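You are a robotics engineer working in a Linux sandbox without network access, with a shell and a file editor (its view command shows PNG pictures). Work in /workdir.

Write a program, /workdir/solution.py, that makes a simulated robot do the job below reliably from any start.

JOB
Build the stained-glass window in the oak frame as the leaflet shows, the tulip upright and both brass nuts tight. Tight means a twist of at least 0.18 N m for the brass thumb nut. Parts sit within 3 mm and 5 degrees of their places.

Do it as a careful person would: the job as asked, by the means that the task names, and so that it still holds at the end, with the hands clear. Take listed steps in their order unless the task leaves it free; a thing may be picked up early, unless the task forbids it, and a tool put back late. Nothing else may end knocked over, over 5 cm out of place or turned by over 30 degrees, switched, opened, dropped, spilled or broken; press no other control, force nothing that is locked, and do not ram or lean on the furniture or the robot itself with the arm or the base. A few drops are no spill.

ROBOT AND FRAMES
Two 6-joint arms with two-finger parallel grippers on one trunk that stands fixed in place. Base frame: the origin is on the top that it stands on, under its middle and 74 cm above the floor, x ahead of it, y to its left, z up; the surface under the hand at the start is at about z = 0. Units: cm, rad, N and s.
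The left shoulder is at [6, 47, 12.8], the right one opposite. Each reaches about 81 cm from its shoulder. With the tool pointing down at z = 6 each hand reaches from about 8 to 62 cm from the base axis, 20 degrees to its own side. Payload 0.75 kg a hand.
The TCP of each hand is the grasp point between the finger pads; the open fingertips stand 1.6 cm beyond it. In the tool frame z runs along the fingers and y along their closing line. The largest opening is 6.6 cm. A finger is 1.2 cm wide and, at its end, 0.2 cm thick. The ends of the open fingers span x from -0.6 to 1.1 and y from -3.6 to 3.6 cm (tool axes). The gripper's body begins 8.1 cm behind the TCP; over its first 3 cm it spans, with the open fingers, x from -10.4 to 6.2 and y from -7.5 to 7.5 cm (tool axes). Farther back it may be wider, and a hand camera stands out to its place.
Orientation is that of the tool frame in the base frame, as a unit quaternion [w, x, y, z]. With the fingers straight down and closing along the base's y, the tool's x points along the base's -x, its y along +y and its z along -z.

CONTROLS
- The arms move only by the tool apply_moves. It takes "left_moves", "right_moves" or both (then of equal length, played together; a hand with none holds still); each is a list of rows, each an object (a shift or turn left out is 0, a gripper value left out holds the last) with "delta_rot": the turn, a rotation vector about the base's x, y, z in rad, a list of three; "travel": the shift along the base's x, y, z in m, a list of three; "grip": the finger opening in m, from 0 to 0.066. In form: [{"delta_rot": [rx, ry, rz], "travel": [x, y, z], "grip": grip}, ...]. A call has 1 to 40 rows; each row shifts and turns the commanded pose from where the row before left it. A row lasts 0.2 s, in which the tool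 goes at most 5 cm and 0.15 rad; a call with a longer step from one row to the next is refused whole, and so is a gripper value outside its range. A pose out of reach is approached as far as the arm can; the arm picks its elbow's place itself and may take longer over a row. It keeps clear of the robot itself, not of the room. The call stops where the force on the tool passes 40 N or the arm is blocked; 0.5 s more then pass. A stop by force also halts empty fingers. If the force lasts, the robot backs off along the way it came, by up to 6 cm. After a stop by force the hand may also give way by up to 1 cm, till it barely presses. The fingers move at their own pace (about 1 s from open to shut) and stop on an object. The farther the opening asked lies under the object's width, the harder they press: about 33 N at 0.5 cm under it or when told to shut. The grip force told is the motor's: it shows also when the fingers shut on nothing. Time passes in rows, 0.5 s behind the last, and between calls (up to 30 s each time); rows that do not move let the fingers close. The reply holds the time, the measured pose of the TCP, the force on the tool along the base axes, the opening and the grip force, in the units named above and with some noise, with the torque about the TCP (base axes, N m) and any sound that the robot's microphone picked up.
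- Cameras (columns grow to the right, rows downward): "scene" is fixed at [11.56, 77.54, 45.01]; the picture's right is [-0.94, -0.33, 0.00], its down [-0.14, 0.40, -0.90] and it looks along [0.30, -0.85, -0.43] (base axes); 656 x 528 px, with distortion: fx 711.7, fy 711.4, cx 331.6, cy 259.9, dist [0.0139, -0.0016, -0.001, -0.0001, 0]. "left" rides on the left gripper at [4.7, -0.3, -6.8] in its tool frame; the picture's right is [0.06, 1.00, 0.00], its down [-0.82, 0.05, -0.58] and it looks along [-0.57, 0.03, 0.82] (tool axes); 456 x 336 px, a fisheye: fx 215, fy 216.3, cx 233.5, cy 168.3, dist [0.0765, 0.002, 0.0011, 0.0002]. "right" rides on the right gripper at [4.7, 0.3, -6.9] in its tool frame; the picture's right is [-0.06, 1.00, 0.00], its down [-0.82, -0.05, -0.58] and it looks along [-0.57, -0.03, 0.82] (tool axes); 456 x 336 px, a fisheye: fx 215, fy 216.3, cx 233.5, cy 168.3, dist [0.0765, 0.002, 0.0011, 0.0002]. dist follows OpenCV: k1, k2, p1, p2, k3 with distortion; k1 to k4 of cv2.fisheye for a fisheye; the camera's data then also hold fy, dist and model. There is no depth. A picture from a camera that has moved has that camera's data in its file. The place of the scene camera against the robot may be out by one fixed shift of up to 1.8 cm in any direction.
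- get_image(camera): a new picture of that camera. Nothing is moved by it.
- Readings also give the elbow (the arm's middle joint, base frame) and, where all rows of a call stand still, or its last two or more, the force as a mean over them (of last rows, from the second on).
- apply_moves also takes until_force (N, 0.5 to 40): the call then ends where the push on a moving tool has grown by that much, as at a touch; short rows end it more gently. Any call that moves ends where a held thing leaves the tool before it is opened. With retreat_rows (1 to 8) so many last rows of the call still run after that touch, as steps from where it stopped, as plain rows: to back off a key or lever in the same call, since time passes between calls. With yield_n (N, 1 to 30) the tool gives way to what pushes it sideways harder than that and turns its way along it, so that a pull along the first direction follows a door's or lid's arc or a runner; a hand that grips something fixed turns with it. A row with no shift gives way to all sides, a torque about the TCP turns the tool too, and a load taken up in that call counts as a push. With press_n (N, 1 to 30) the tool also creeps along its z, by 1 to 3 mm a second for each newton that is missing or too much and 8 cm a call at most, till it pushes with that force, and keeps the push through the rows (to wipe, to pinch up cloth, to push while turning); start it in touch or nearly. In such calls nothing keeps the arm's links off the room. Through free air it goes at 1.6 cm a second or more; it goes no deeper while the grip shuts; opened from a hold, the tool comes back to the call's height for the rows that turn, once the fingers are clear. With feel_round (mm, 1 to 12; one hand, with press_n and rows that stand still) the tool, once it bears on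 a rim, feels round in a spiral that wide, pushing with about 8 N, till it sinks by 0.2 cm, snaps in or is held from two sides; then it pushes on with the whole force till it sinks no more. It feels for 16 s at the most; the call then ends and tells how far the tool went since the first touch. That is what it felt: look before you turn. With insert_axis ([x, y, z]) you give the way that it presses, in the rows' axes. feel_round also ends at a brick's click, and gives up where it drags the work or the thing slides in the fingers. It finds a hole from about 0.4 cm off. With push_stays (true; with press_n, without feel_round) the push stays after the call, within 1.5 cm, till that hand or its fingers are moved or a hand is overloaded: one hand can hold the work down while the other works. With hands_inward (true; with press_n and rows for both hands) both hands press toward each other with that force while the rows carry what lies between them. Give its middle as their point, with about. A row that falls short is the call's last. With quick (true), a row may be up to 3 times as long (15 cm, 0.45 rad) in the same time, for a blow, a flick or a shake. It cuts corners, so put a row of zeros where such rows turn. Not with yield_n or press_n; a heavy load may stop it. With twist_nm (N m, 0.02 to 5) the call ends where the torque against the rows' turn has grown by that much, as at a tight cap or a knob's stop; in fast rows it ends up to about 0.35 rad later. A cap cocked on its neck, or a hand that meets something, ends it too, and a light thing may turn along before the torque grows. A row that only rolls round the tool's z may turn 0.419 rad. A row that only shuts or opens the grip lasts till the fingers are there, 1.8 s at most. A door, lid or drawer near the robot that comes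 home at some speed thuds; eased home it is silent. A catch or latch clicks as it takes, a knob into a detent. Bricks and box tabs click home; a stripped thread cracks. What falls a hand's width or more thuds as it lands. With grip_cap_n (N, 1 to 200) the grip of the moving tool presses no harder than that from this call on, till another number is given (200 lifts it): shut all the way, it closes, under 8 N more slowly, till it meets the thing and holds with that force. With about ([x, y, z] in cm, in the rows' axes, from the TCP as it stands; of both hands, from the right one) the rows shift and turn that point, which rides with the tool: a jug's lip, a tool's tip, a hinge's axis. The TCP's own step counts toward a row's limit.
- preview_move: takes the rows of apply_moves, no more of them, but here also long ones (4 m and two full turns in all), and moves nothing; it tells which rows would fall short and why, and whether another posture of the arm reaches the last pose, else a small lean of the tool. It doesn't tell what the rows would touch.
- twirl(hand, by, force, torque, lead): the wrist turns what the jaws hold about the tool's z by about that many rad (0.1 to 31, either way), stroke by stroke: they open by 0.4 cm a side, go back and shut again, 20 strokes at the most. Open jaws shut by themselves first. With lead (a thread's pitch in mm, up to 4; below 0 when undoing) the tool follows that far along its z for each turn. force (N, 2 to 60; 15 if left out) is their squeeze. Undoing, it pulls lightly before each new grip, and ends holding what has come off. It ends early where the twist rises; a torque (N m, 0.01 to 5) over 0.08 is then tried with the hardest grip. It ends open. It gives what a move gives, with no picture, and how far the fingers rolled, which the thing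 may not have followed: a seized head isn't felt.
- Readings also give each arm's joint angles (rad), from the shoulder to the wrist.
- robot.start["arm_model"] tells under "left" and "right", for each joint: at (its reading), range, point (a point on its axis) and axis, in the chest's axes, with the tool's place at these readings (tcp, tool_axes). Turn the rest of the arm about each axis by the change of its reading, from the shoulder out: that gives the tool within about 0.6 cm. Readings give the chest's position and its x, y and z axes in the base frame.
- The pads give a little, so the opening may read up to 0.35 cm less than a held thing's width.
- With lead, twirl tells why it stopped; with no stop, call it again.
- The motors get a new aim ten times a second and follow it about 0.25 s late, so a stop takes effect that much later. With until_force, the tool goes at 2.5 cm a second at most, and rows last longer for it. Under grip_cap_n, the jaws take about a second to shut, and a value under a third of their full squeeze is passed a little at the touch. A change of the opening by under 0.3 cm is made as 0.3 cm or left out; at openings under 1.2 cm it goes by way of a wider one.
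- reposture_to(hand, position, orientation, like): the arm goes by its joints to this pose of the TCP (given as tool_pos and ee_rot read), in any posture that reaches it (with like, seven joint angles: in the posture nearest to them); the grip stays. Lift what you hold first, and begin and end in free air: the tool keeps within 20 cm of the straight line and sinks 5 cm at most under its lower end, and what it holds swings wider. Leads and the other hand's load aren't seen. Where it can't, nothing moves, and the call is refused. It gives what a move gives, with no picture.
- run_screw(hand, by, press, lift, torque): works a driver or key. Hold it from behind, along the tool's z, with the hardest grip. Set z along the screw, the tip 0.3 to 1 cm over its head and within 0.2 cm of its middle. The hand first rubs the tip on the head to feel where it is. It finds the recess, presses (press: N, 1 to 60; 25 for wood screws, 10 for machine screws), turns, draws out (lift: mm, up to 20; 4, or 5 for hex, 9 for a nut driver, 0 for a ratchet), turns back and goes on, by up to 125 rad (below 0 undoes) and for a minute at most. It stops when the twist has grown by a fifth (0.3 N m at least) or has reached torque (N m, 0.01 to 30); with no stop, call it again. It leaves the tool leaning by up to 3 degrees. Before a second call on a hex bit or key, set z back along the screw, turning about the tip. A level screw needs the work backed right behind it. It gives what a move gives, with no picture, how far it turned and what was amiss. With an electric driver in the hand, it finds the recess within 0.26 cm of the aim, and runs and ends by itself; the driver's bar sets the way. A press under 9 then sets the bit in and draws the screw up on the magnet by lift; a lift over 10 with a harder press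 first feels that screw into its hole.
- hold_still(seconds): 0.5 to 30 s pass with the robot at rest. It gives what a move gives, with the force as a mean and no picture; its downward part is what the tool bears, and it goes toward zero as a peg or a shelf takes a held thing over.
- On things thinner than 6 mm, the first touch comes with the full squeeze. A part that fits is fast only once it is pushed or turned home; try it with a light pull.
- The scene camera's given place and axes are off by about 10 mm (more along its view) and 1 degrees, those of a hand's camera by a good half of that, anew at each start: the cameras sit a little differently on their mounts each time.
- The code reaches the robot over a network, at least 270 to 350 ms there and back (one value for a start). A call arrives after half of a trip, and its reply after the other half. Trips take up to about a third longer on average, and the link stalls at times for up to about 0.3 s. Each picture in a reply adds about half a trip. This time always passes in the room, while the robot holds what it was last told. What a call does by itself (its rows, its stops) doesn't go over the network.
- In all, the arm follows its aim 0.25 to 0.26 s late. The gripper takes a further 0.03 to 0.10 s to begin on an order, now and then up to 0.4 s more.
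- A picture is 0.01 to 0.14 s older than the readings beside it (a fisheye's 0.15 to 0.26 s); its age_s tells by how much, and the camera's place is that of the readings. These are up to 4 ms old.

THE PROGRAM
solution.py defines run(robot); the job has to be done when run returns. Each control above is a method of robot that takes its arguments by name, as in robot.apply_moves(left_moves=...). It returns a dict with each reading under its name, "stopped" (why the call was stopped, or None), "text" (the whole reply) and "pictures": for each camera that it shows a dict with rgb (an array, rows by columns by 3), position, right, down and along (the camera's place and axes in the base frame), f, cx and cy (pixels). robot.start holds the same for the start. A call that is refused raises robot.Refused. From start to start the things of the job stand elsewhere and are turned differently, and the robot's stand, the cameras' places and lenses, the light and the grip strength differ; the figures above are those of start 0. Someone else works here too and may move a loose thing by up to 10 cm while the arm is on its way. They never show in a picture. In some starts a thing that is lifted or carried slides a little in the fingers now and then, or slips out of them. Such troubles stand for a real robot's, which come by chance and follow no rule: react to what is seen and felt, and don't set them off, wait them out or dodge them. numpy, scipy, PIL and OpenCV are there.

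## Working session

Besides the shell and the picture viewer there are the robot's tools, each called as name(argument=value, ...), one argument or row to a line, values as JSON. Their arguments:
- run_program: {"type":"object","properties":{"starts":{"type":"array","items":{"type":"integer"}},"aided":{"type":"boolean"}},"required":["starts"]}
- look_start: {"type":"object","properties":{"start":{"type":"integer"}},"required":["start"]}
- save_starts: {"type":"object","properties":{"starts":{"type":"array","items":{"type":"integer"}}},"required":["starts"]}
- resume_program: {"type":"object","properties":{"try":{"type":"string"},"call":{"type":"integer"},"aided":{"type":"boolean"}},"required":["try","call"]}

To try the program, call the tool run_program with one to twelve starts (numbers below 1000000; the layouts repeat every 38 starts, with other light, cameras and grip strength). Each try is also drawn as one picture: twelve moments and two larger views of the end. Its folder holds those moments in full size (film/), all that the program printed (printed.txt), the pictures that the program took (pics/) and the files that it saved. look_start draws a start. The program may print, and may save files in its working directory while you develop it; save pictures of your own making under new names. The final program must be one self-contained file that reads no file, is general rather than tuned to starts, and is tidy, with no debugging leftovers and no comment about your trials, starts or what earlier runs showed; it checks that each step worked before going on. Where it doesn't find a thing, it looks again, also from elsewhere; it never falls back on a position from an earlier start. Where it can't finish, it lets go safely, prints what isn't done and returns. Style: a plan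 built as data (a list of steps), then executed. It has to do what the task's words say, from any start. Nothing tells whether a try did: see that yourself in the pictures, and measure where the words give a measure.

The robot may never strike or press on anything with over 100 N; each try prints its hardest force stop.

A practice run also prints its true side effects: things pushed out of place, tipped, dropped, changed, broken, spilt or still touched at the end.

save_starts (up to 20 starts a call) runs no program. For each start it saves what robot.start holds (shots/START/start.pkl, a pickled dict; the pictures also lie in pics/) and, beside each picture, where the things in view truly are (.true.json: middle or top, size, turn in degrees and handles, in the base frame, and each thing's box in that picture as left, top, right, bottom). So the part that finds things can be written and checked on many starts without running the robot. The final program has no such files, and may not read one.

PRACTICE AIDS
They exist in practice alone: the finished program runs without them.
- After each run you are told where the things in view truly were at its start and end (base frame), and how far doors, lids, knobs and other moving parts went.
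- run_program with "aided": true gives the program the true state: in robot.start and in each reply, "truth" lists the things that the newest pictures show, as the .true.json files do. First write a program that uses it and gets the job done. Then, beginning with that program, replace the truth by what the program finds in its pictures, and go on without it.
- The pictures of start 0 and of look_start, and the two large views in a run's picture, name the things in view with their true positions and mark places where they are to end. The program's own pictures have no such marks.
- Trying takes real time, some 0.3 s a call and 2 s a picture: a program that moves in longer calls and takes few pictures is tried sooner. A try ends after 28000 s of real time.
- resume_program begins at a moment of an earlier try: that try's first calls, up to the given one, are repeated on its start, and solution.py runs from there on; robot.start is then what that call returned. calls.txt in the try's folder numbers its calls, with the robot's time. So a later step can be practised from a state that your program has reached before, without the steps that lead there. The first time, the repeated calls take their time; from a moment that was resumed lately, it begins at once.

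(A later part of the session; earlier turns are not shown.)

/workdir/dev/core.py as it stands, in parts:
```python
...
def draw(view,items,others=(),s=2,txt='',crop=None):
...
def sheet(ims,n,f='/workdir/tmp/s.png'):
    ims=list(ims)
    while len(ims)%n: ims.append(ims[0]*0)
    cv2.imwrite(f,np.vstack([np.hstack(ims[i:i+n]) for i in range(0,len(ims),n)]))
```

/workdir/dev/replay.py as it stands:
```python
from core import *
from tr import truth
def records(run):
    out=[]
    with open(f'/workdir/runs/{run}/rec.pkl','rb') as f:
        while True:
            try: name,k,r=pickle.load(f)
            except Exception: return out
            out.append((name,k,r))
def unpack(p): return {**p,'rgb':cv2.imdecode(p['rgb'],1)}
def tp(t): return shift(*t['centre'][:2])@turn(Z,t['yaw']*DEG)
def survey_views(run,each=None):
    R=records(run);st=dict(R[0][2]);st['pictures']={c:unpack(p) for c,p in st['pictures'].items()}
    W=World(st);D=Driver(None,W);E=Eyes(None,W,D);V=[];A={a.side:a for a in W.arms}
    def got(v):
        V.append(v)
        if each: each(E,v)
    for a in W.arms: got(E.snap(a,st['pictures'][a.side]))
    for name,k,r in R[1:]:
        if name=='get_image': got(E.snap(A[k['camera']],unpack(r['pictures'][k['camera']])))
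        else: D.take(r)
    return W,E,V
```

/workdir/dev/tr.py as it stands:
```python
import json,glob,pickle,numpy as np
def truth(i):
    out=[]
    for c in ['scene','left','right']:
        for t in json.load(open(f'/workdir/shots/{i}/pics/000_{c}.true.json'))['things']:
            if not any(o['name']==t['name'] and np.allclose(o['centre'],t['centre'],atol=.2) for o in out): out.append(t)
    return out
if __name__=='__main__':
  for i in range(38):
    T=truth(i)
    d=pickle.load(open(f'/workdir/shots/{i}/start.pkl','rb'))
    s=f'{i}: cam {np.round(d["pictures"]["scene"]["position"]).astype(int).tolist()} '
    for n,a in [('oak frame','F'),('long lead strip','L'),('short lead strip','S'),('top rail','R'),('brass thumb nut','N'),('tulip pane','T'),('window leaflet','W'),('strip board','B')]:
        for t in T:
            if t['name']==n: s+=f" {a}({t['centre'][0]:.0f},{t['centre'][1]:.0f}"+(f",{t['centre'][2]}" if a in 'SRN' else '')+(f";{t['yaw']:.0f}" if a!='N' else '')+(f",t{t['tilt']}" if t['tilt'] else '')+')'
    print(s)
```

View /workdir/start0/pics/000_scene.png

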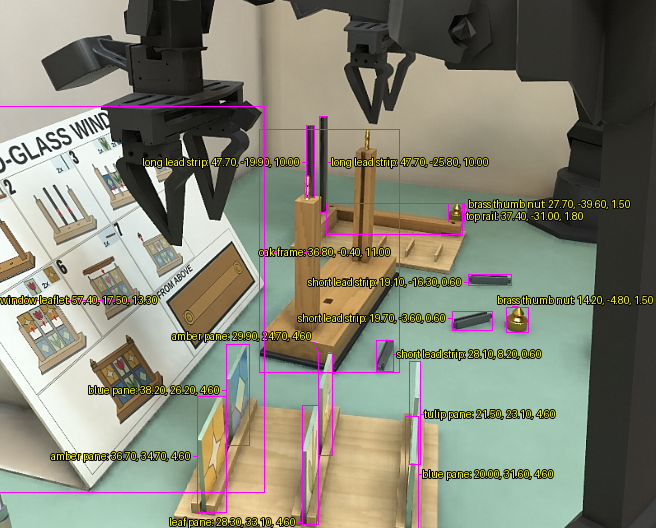

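```bash
cd /workdir/dev; python3 tr.py; python3 - <<'E'
from tr import truth
for t in truth(0): print(t)
E
```

```text
0: cam [12, 78, 45]  F(37,-0;-92) L(48,-20;-90) L(48,-26;-90) S(28,8,0.6;92) S(19,-16,0.6;-165) S(20,-4,0.6;44) R(37,-31,1.8;0) N(28,-40,1.5) N(14,-5,1.5) T(22,23;-79) W(57,18;-88)
1: cam [-42, 85, 67]  F(34,-1;-90) L(44,-22;-90) L(44,-28;-90) S(43,-15,0.6;125) S(24,5,0.6;8) S(19,-16,0.6;64) R(25,-37,1.6;-92,t4) N(53,-28,1.5) N(12,-27,1.5) T(15,27;-108) B(34,-27;-90)
2: cam [10, 90, 47]  F(37,1;121) L(42,-19;-83) L(42,-24;-83) S(15,-8,0.6;-133) S(16,7,0.6;-119) S(34,-19,1.4;-124) R(47,-31,1.0;-85) N(39,-40,1.5) N(14,-30,1.5) T(21,21;-89) B(32,-25;-83)
3: cam [-34, 69, 44]  F(24,-5;-98) L(45,-26;-90) L(45,-32;-90) S(9,-13,0.6;178) S(40,-35,1.4;-90) S(13,-19,0.6;-130) R(35,-44,1.0;-6) N(23,-37,2.3) N(50,-18,1.5) T(25,15;-91)
4: cam [-13, 112, 66]  F(33,-3;89) L(38,-29;-93) L(38,-35;-93) S(47,-11,0.6;-53) S(34,-33,1.4;118) S(18,-24,0.5;178,t90) R(24,-48,1.4;52,t3) N(19,-15,1.5) N(46,-0,1.5) T(24,17;-81)
5: cam [-41, 61, 50]  F(37,-3;-94) L(47,-28;-95) L(47,-34;-95) S(19,4,0.6;8) S(27,-33,1.4;141) S(50,-1,0.6;125) R(34,-42,1.4;-13,t24) N(27,-13,1.5) N(47,-13,1.5) T(12,25;-109) B(37,-32;-95)
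6: cam [13, 78, 54]  F(28,-3;19) L(42,-22;-92) L(42,-28;-92) S(53,-8,0.6;-91) S(22,-15,0.6;-155) S(36,-27,1.4;-6) R(30,-42,1.0;-169) N(60,-17,1.5) N(61,-3,1.5) T(18,22;-96) B(32,-27;-92)
7: cam [-50, 135, 82]  F(26,-1;-10) L(45,-23;-89) L(45,-29;-89) S(51,-14,0.6;-127) S(44,-14,0.6;-58) S(25,-13,0.6;-88) R(41,-38,1.5;26,t7) N(15,-14,1.5) N(48,-8,1.5) T(21,23;-97)
8: cam [6, -1, 107]  F(29,1;59) L(43,-20;-94) L(42,-26;-94) S(48,-2,0.6;69) S(49,-25,0.6;-116) S(18,-20,0.6;61) R(29,-37,1.4;149,t5) N(57,0,1.5) N(12,-13,1.5) T(22,23;-93) B(32,-24;-94)
9: cam [16, 77, 41]  F(43,-17;-11) L(41,-31;-92) L(41,-37;-92) S(48,-40,0.6;84) S(50,-34,0.6;-22) S(22,-5,0.6;79) R(18,-24,1.0;-97) N(18,-48,1.5) N(32,-42,2.3) T(14,10;-86)
10: cam [-50, 89, 63]  F(32,-7;-89) L(42,-26;-91) L(42,-32;-91) S(18,-4,0.6;-16) S(21,5,0.6;104) S(15,-16,0.6;5) R(29,-42,1.0;178) N(43,0,1.5) N(24,-27,2.3) T(22,25;-117) B(32,-31;-91)
11: cam [-8, 114, 60]  F(34,0;175) L(49,-24;-88) L(49,-30;-88) S(37,-31,1.4;-15) S(16,-21,0.6;149) S(32,-44,0.6;152) R(39,-35,1.8;2) N(4,-19,1.5) N(32,-12,1.5) T(18,22;-108) B(39,-29;-88)
12: cam [-65, 92, 57]  F(20,-5;10) L(45,-40;-116) L(42,-45;-116) S(40,-35,1.4;-102) S(46,-11,0.6;-119) R(28,-53,1.4;-168,t4) N(42,-2,1.5) N(1,-24,1.5) T(24,9;-87)
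13: cam [-22, 106, 71]  F(34,-6;-174) L(50,-27;-99) L(50,-33;-99) S(19,7,0.6;27) S(18,-21,0.6;46) S(38,-17,0.6;172) R(33,-40,1.4;-28,t24) N(37,6,1.5) N(44,-17,1.5) T(23,22;-75)
14: cam [-72, 125, 77]  F(14,-20;-137) L(44,-42;-90) L(44,-48;-90) S(54,-29,0.6;-76) S(30,-59,0.6;134) S(43,-57,0.6;167) R(49,-37,1.0;-3) N(38,-22,1.5) N(32,-53,2.3) T(25,5;-109)
15: cam [-7, 74, 50]  F(39,-2;-96) L(38,-27;-100) L(37,-33;-100) S(21,-13,0.6;-171) S(52,-10,0.6;-153) S(14,-11,0.6;-90) R(11,-19,1.3;3,t20) N(20,1,1.5) N(48,-22,1.5) T(17,28;-118)
16: cam [-15, 68, 55]  F(39,-7;-179) L(41,-26;-90) L(41,-32;-90) S(33,-36,1.4;105) S(13,-32,0.6;50) S(14,-9,0.6;86) R(18,-20,1.0;-177) N(30,-43,1.5) N(45,-15,1.5) T(16,11;-96)
17: cam [-31, 142, 59]  F(35,-3;-93) L(49,-30;-105) L(47,-36;-105) S(26,-11,0.6;-93) S(25,-30,1.4;148,t18) S(19,7,0.6;-24) R(34,-46,1.4;56,t3) N(44,-10,1.5) N(13,-21,1.5) T(20,25;-91) W(55,16;-93)
18: cam [-29, 55, 49]  F(29,6;-163) L(40,-25;-84) L(40,-31;-84) S(30,-23,1.3;-92,t16) S(25,-14,0.6;118) S(14,-25,0.6;129) R(32,-45,1.4;-68,t3) N(44,-15,1.5) N(58,-27,1.5) T(19,22;-75) B(30,-31;-84)
19: cam [-4, 12, 108]  F(43,-13;15) L(38,-26;-91) L(38,-32;-91) S(17,-18,0.6;-155) S(10,-11,0.6;-101) S(13,-28,0.6;66) R(34,-44,1.0;171) N(47,3,1.5) N(44,-25,1.5) T(17,12;-82)
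20: cam [7, 88, 38]  F(35,-3;-91) L(48,-24;-79) L(50,-30;-79) S(22,-16,0.6;24) S(20,-25,0.6;-100) S(46,-13,0.6;113) R(30,-43,1.4;-12,t24) N(56,-9,1.5) N(25,7,1.5) T(24,23;-97) B(39,-32;-79)
21: cam [11, 89, 34]  F(19,-9;178) L(55,-24;-89) L(55,-30;-89) S(31,-25,1.1;51,t14) S(16,2,0.6;69) S(44,-12,0.6;69) R(50,-39,1.0;179) N(38,-32,2.3) N(36,-5,1.5) T(26,23;-114) B(45,-30;-89)
22: cam [8, 83, 44]  F(32,2;-173) L(48,-26;-94) L(48,-32;-94) S(25,-12,0.6;-20) S(50,-17,0.6;-171) S(17,-25,0.6;63) R(38,-44,1.4;-139,t4) N(54,-2,1.5) N(32,-13,1.5) T(22,14;-84)
23: cam [-72, 121, 79]  F(36,-1;-89) L(43,-24;-91) L(43,-30;-91) S(25,-14,0.6;-32) S(45,-6,0.6;-133) S(36,-42,0.6;78) R(33,-35,1.8;-1) N(18,-9,1.5) N(20,-3,1.5) T(29,20;-70) B(33,-29;-91)
24: cam [-35, 60, 43]  F(34,1;143) L(44,-22;-90) L(44,-28;-90) S(25,-21,1.4;-54) S(53,-14,0.6;-161) S(17,-26,0.6;70) R(44,-39,1.0;174) N(40,-33,2.3) N(29,-32,2.3) T(15,24;-103) B(34,-27;-90)
25: cam [18, 91, 46]  F(51,-4;-174) L(45,-24;-89) L(45,-29;-89) S(32,-34,1.4;109) S(27,-2,0.6;-101) S(51,-20,0.6;-94) R(19,-13,1.0;-7) N(49,8,1.5) N(6,-21,1.5) T(23,21;-83) B(35,-29;-89)
26: cam [-6, 84, 42]  F(37,0;-82) L(49,-24;-80) L(50,-30;-80) S(24,-3,0.6;-105) S(14,-6,0.6;-71) S(26,-30,0.5;-79,t90) R(37,-43,1.4;170,t24) N(52,-2,1.5) N(54,-7,1.5) T(30,21;-63)
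27: cam [-11, 117, 60]  F(34,0;-166) L(44,-20;-87) L(44,-26;-87) S(14,2,0.6;-138) S(25,-27,1.4;45) S(33,-13,0.6;-151) R(44,-39,1.0;-170) N(7,-14,1.5) N(54,-4,1.5) T(28,21;-102)
28: cam [-46, 94, 56]  F(26,-4;-83) L(39,-28;-70) L(41,-33;-70) S(17,-39,0.6;-33) S(39,-2,0.6;50) S(32,-26,0.5;30,t90) R(41,-38,1.8;14) N(12,-9,1.5) N(42,-8,1.5) T(19,16;-60) B(32,-36;-70)
29: cam [12, 110, 61]  F(20,-4;-118) L(41,-25;-90) L(41,-31;-90) S(47,-37,0.6;-114) S(28,-30,1.4;-161) S(30,-45,0.6;65) R(31,-36,1.8;0) N(38,-15,1.5) N(-0,-26,1.5) T(14,19;-84) W(51,16;-105)
30: cam [10, 81, 44]  F(33,1;82) L(38,-23;-92) L(38,-29;-92) S(52,-16,0.6;-8) S(35,-42,0.6;114) S(18,-7,0.6;-43) R(46,-32,1.0;109) N(45,12,1.5) N(16,-22,2.3) T(19,21;-71) B(28,-28;-92)
31: cam [-38, 68, 38]  F(24,-6;177) L(43,-21;-87) L(44,-27;-87) S(51,-29,0.6;-45) S(44,3,0.6;22) S(28,-30,1.4;-154) R(36,-38,1.4;-11,t24) N(14,-22,1.5) N(45,-3,1.5) T(13,14;-80) B(33,-27;-87)
32: cam [-26, 67, 51]  F(41,-12;-179) L(39,-26;-94) L(38,-32;-94) S(17,-2,0.6;-157) S(12,-18,0.6;-31) S(10,-30,0.6;162) R(38,-42,1.5;-29,t6) N(2,-14,1.5) N(46,-28,1.5) T(15,14;-88)
33: cam [16, 96, 40]  F(29,-4;-157) L(39,-22;-90) L(39,-28;-90) S(30,-18,0.6;2) S(45,-24,0.6;100) S(32,-39,0.6;-79) R(31,-32,1.8;180) N(48,-12,1.5) N(48,-34,1.5) T(12,16;-68) B(28,-27;-90)
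34: cam [0, 82, 45]  F(35,-2;-92) L(44,-21;-90) L(44,-27;-90) S(53,-6,0.6;-125) S(25,-3,0.6;-178) S(34,-38,0.6;-162) R(29,-28,1.8;-174) N(35,-22,2.3) N(44,-5,1.5) T(25,28;-117) B(34,-26;-90)
35: cam [12, 91, 37]  F(31,-2;3) L(44,-22;-90) L(44,-28;-90) S(51,-23,0.6;-177) S(18,-29,0.6;-103) S(41,-40,0.6;-1) R(30,-26,1.8;82) N(56,-12,1.5) N(48,-37,1.5) T(27,15;-61)
36: cam [13, 72, 44]  F(24,-4;-17) L(47,-27;-85) L(47,-33;-85) S(21,-20,0.6;60) S(37,-40,1.4;103) S(28,-38,1.4;-105) R(54,-38,1.5;-174,t4) N(35,-49,1.5) N(47,-15,1.5) T(22,18;-108)
37: cam [-11, 75, 43]  F(13,0;-80) L(42,-25;-67) L(44,-30;-67) S(28,-43,1.4;31) S(45,-18,0.6;-179) S(23,-27,0.8;134,t6) R(37,-12,1.0;-178) N(23,-19,1.5) N(26,-39,2.3) T(26,20;-110)
{'name': 'oak frame', 'centre': [36.8, -0.4, 11.0], 'size': [27.0, 9.6, 21.9], 'yaw': -92.0, 'tilt': 0, 'foot_top_z': [0.0, 21.9], 'box': [259, 129, 399, 372]}
{'name': 'long lead strip', 'centre': [47.7, -19.9, 10.0], 'size': [1.2, 0.9, 18.4], 'yaw': -90.0, 'tilt': 0, 'foot_top_z': [0.8, 19.3], 'box': [306, 125, 314, 197]}
{'name': 'long lead strip', 'centre': [47.7, -25.8, 10.0], 'size': [1.2, 0.9, 18.4], 'yaw': -90.0, 'tilt': 0, 'foot_top_z': [0.8, 19.3], 'box': [319, 116, 327, 212]}
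{'name': 'short lead strip', 'centre': [28.1, 8.2, 0.6], 'size': [6.0, 0.9, 1.2], 'yaw': 92.0, 'tilt': 0, 'foot_top_z': [0.0, 1.2], 'box': [376, 340, 393, 371]}
{'name': 'short lead strip', 'centre': [19.1, -16.3, 0.6], 'size': [6.0, 0.9, 1.2], 'yaw': -165.0, 'tilt': 0, 'foot_top_z': [0.0, 1.2], 'box': [468, 274, 511, 285]}
{'name': 'short lead strip', 'centre': [19.7, -3.6, 0.6], 'size': [6.0, 0.9, 1.2], 'yaw': 44.0, 'tilt': 0, 'foot_top_z': [0.0, 1.2], 'box': [452, 311, 492, 330]}
{'name': 'blue pane', 'centre': [38.2, 26.2, 4.6], 'size': [6.0, 0.4, 7.6], 'yaw': -79.0, 'tilt': 0, 'foot_top_z': [0.8, 8.4], 'box': [226, 344, 249, 445]}
{'name': 'leaf pane', 'centre': [28.3, 33.1, 4.6], 'size': [6.0, 0.4, 7.6], 'yaw': -79.0, 'tilt': 0, 'foot_top_z': [0.8, 8.4], 'box': [302, 405, 318, 524]}
{'name': 'blue pane', 'centre': [20.0, 31.6, 4.6], 'size': [6.0, 0.4, 7.6], 'yaw': -79.0, 'tilt': 0, 'foot_top_z': [0.8, 8.4], 'box': [405, 416, 418, 529]}
{'name': 'amber pane', 'centre': [29.9, 24.7, 4.6], 'size': [6.0, 0.4, 7.6], 'yaw': -79.0, 'tilt': 0, 'foot_top_z': [0.8, 8.4], 'box': [318, 353, 332, 455]}
{'name': 'tulip pane', 'centre': [21.5, 23.1, 4.6], 'size': [6.0, 0.4, 7.6], 'yaw': -79.0, 'tilt': 0, 'foot_top_z': [0.8, 8.4], 'box': [409, 361, 420, 464]}
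{'name': 'amber pane', 'centre': [36.7, 34.7, 4.6], 'size': [6.0, 0.4, 7.6], 'yaw': -79.0, 'tilt': 0, 'foot_top_z': [0.8, 8.4], 'box': [197, 396, 226, 512]}
{'name': 'top rail', 'centre': [37.4, -31.0, 1.8], 'size': [23.6, 2.4, 1.9], 'yaw': 0.0, 'tilt': 0, 'foot_top_z': [0.8, 2.7], 'box': [326, 203, 462, 234]}
{'name': 'brass thumb nut', 'centre': [27.7, -39.6, 1.5], 'size': [2.6, 2.6, 3.0], 'yaw': 78.0, 'tilt': 0, 'foot_top_z': [0.0, 3.0], 'box': [448, 203, 464, 221]}
{'name': 'brass thumb nut', 'centre': [14.2, -4.8, 1.5], 'size': [2.6, 2.6, 3.0], 'yaw': 6.0, 'tilt': 0, 'foot_top_z': [0.0, 3.0], 'box': [506, 307, 528, 332]}
{'name': 'window leaflet', 'centre': [57.4, 17.5, 13.3], 'size': [42.0, 19.3, 26.5], 'yaw': -88.0, 'tilt': 0, 'foot_top_z': [0.0, 26.5], 'box': [-5, 106, 264, 492]}
```

```bash
cd /workdir/dev; (python3 d1.py 43 47 50 52 > ../tmp/a.txt 2>&1 &  python3 d1.py 58 63 66 69 > ../tmp/b.txt 2>&1; wait); cat ../tmp/a.txt ../tmp/b.txt | cut -c1-260
```

```text
010_start43
0.81 0.72 0.85 0.78 0.74 0.92 oak frame | True | 2.0s | 1.28/0.77 | [-0.39 -0.27 -0.05] y-1 tilt 0/0
pane rack | True | 1.8s | 1.16/0.42 1.14/0.79 | [21.77 26.23  1.  ]
strip board | True | 2.1s | 1.28/0.49 1.28/0.69 | [-0.77 -0.13 -0.  ] y-0 tilt 0/0
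leaflet | True | 2.1s | 0.73/0.15 0.73/0.40 0.67/0.21 0.67/0.58 | [57.1  28.   13.25]
top rail | True | 3.9s | 1.30/0.50 1.12/0.44 0.95/0.51 0.89/0.49 | [-0.22 38.1   1.96] y-82 tilt 6/24
brass nut | True | 1.7s | 1.21/0.78 1.18/0.74 | [-0.46 -0.27 -0.22] y81 tilt 4/0 | [-0.64 -0.03  0.17] y-90 tilt 0/0
short strip | True | 3.7s | 1.24/0.62 1.24/0.61 1.21/0.58 1.21/0.62 1.18/0.64 1.18/0.57 | [-0.82  0.02  0.02] y-1 tilt 3/0 | [-0.06 -0.73 -0.4 ] y0 tilt 88/0 | [-0.26  0.05 -0.17] y-3 tilt 11/0
cpu 18 220 MB
010_start47
0.83 0.75 0.78 0.90 0.75 0.83 oak frame | True | 1.6s | 1.32/0.78 | [ 0.65  0.28 -0.05] y1 tilt 0/0
pane rack | True | 1.6s | 1.19/0.26 1.17/0.71 | [ 0.44  0.4  -0.  ] y0 tilt 0/0
strip board | True | 1.9s | 1.31/0.56 1.31/0.83 | [ 31.73 -35.74   1.9 ]
leaflet | False | 2.9s | 0.73/0.24 0.73/0.27 0.64/0.25 0.64/0.12 0.60/0.26 0.60/0.34 0.55/0.11 0.55/0.01
top rail | True | 3.1s | 1.31/0.76 | [ 0.58  0.08 -0.09] y1 tilt 3/0
brass nut | True | 1.5s | 1.22/0.65 1.05/0.70 | [ 0.84 -0.1   0.04] y-74 tilt 1/0 | [0.7  0.1  0.17] y-89 tilt 1/0
short strip | True | 3.4s | 1.22/0.60 1.22/0.67 1.18/0.55 1.18/0.61 1.16/0.63 1.16/0.62 | [ 0.77  0.13 -0.2 ] y-2 tilt 86/0 | [ 0.84  0.14 -0.11] y0 tilt 87/0 | [ 0.45  0.28 -0.15] y-2 tilt 9/0
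cpu 17 224 MB
010_start50
0.86 0.86 0.87 0.76 0.86 0.92 oak frame | True | 2.0s | 1.19/0.80 | [-0.03 -0.28 -0.05] y0 tilt 0/0
pane rack | True | 1.7s | 1.26/0.75 | [32.75 13.53  1.  ]
strip board | True | 1.9s | 1.33/0.57 1.33/0.82 | [ 33.55 -40.63   1.9 ]
leaflet | False | 3.0s | 0.73/0.19 0.73/0.10 0.72/0.03 0.72/0.08 0.71/0.36 0.71/0.32 0.64/0.04 0.64/0.00
top rail | True | 3.7s | 1.29/0.82 | [ 0.19 -0.27 -0.02] y0 tilt 3/4
brass nut | True | 1.9s | 1.27/0.70 1.19/0.72 | [ 0.33 -0.3   0.21] y-17 tilt 2/0 | [ 0.18 -0.18  0.15] y-16 tilt 2/0
short strip | True | 3.3s | 1.23/0.59 1.23/0.60 1.18/0.64 1.18/0.62 1.08/0.64 1.08/0.63 | [-27.03  18.24  -0.96] y-68 tilt 89/0 | [ 0.21 -0.17  0.04] y1 tilt 3/0 | [ 0.18 -0.3   0.19] y0 tilt 3/0
cpu 18 225 MB
010_start52
0.87 0.83 0.91 0.91 0.83 0.92 oak frame | True | 2.0s | 1.28/0.76 | [-0.24  0.05 -0.05] y-0 tilt 0/0
pane rack | True | 1.7s | 1.26/0.78 | [34.34  5.92  1.  ]
strip board | True | 1.9s | 1.33/0.55 1.33/0.84 | [ 33.14 -47.25   1.9 ]
leaflet | True | 3.0s | 0.76/0.17 0.76/0.23 0.72/0.12 0.72/0.20 0.71/0.33 0.71/0.50 0.65/0.24 0.65/0.15 | [61.82  5.33 13.25]
top rail | True | 3.2s | 1.38/0.80 | [-0.23 -0.31 -0.11] y0 tilt 1/0
brass nut | True | 2.0s | 1.22/0.72 1.17/0.50 1.10/0.76 | [-0.16 -0.11  0.06] y55 tilt 3/0 | [-0.44 -0.19  0.15] y-61 tilt 1/0
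short strip | True | 3.8s | 1.26/0.58 1.26/0.69 1.18/0.63 1.18/0.60 1.11/0.65 1.11/0.63 | [-0.47 -0.22 -0.09] y-1 tilt 82/0 | [-0.43 -0.26  0.03] y-1 tilt 4/0 | [-0.23 -0.4   0.2 ] y-1 tilt 2/0
cpu 18 227 MB
010_start58
0.76 0.84 0.87 0.67 0.81 0.94 oak frame | True | 2.1s | 1.24/0.76 | [ 0.24 -0.18 -0.05] y0 tilt 0/0
pane rack | True | 1.6s | 1.27/0.78 | [33.07 26.32  1.  ]
strip board | True | 2.0s | 1.36/0.58 1.36/0.82 | [ 0.26 -0.19 -0.  ] y0 tilt 0/0
leaflet | True | 1.8s | 0.76/0.41 0.76/0.40 0.70/0.32 0.70/0.69 | [57.47 29.3  13.25]
top rail | True | 3.2s | 1.40/0.45 0.95/0.61 | [ 1.61 39.11  1.95] y-79 tilt 4/24
brass nut | True | 1.5s | 1.23/0.75 1.11/0.76 | [ 0.34 -0.11 -0.  ] y-13 tilt 0/0 | [ 0.3  -0.13  0.07] y-11 tilt 4/0
short strip | True | 2.6s | 1.27/0.66 1.27/0.76 1.23/0.56 1.23/0.62 1.22/0.60 1.22/0.68 | [ 0.24 -0.21 -0.16] y0 tilt 90/0 | [ 0.32 -0.11 -0.09] y-1 tilt 86/0 | [ 0.26 -0.18 -0.28] y-1 tilt 89/0
cpu 16 219 MB
010_start63
0.67 0.67 0.88 0.80 0.79 0.89 oak frame | True | 1.6s | 1.09/0.72 | [ 0.16  0.16 -0.05] y0 tilt 0/0
pane rack | True | 1.7s | 1.28/0.46 1.25/0.70 | [31.15 26.82  1.  ]
strip board | True | 2.2s | 1.41/0.61 1.41/0.83 | [ 0.19  0.07 -0.  ] y1 tilt 0/0
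leaflet | True | 2.8s | 0.77/0.32 0.77/0.54 0.76/0.39 0.76/0.12 0.61/0.10 0.61/0.26 0.58/0.15 0.58/0.31 | [57.66 35.27 13.25]
top rail | True | 3.3s | 1.37/0.65 | [ 0.13 -0.02 -0.  ] y-0 tilt 7/0
brass nut | True | 1.6s | 1.24/0.70 1.23/0.71 | [0.11 0.21 0.02] y-2 tilt 1/0 | [ 0.17  0.02 -0.01] y-81 tilt 5/0
short strip | True | 4.2s | 1.16/0.54 1.16/0.65 1.14/0.55 1.14/0.60 1.13/0.50 1.13/0.48 1.05/0.35 1.05/0.47 1.00/0.43 1.00/0.48 0.99/0.43 0.99/0.51 | [ 0.19  0.21 -0.04] y0 tilt 87/0 | [ 0.1  -0.04 -0.19] y-1 tilt 86/0 | [ 2.35 11.03 -0.08] y-79 tilt 89/0
cpu 18 224 MB
010_start66
0.75 0.83 0.75 0.81 0.90 0.83 oak frame | True | 2.0s | 1.29/0.80 | [ 0.03  0.13 -0.05] y0 tilt 0/0
pane rack | True | 1.6s | 1.27/0.76 | [23.8  24.56  1.  ]
strip board | True | 2.1s | 1.35/0.52 1.35/0.79 | [ 0.21  0.12 -0.  ] y1 tilt 0/0
leaflet | True | 2.6s | 0.84/0.05 0.84/0.05 0.83/0.17 0.83/0.20 0.71/0.01 0.71/0.05 0.67/0.26 0.67/0.44 | [53.48 18.04 13.25]
top rail | True | 3.2s | 1.10/0.74 | [ 0.22  0.16 -0.04] y1 tilt 3/0
brass nut | True | 1.6s | 1.17/0.76 1.11/0.79 | [0.12 0.24 0.15] y73 tilt 5/0 | [0.2  0.11 0.34] y15 tilt 2/0
short strip | True | 4.5s | 1.19/0.65 1.19/0.64 1.16/0.35 1.16/0.47 1.12/0.43 1.12/0.64 1.16/0.35 1.16/0.42 1.08/0.43 1.08/0.55 1.03/0.42 1.03/0.53 0.97/0.45 0.97/0.53 | [-0.09  0.28 -0.03] y-0 tilt 2/0 | [ 0.09 -0.07 -0.22] y0 tilt 84/0 | [-5.02  8.05 -0.13] 
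cpu 18 226 MB
010_start69
0.76 0.89 0.80 0.74 0.86 0.88 oak frame | True | 2.1s | 1.28/0.74 | [ 0.14 -0.11 -0.05] y-0 tilt 0/0
pane rack | True | 1.6s | 1.19/0.71 | [20.74 19.43  1.  ]
strip board | True | 2.4s | 1.31/0.50 1.31/0.84 | [-0.09 -0.2  -0.  ] y0 tilt 0/0
leaflet | True | 2.6s | 0.78/0.37 0.78/0.42 0.75/0.10 0.75/0.48 0.69/0.27 0.69/0.65 | [58.76 29.59 13.25]
top rail | True | 3.4s | 1.31/0.70 | [-0.27 -0.33 -0.15] y-1 tilt 17/24
brass nut | True | 1.7s | 1.24/0.74 1.10/0.72 | [ 0.   -0.07  0.08] y-21 tilt 2/0 | [ 0.17 -0.19 -0.04] y-38 tilt 2/0
short strip | True | 3.7s | 1.23/0.63 1.23/0.63 1.21/0.58 1.21/0.69 1.20/0.63 1.20/0.63 | [-0.17 -0.21  0.  ] y-0 tilt 2/0 | [ 0.1  -0.11 -0.12] y0 tilt 84/0 | [-0.14 -0.32  0.01] y-0 tilt 2/0
cpu 18 226 MB
```

```bash
cd /workdir/dev; cat > d2.py <<'E'
from replay import *
ims=[]
for run in sys.argv[1:]:
    run='010_start'+run;W,E,V=survey_views(run)
    for i in (2,3,7,8,9,11): ims.append(draw(V[i],[],s=1,txt=run[4:]+' %d'%i))
sheet(ims,3)
E
python3 d2.py 43 63
```

```text
(no output)
```

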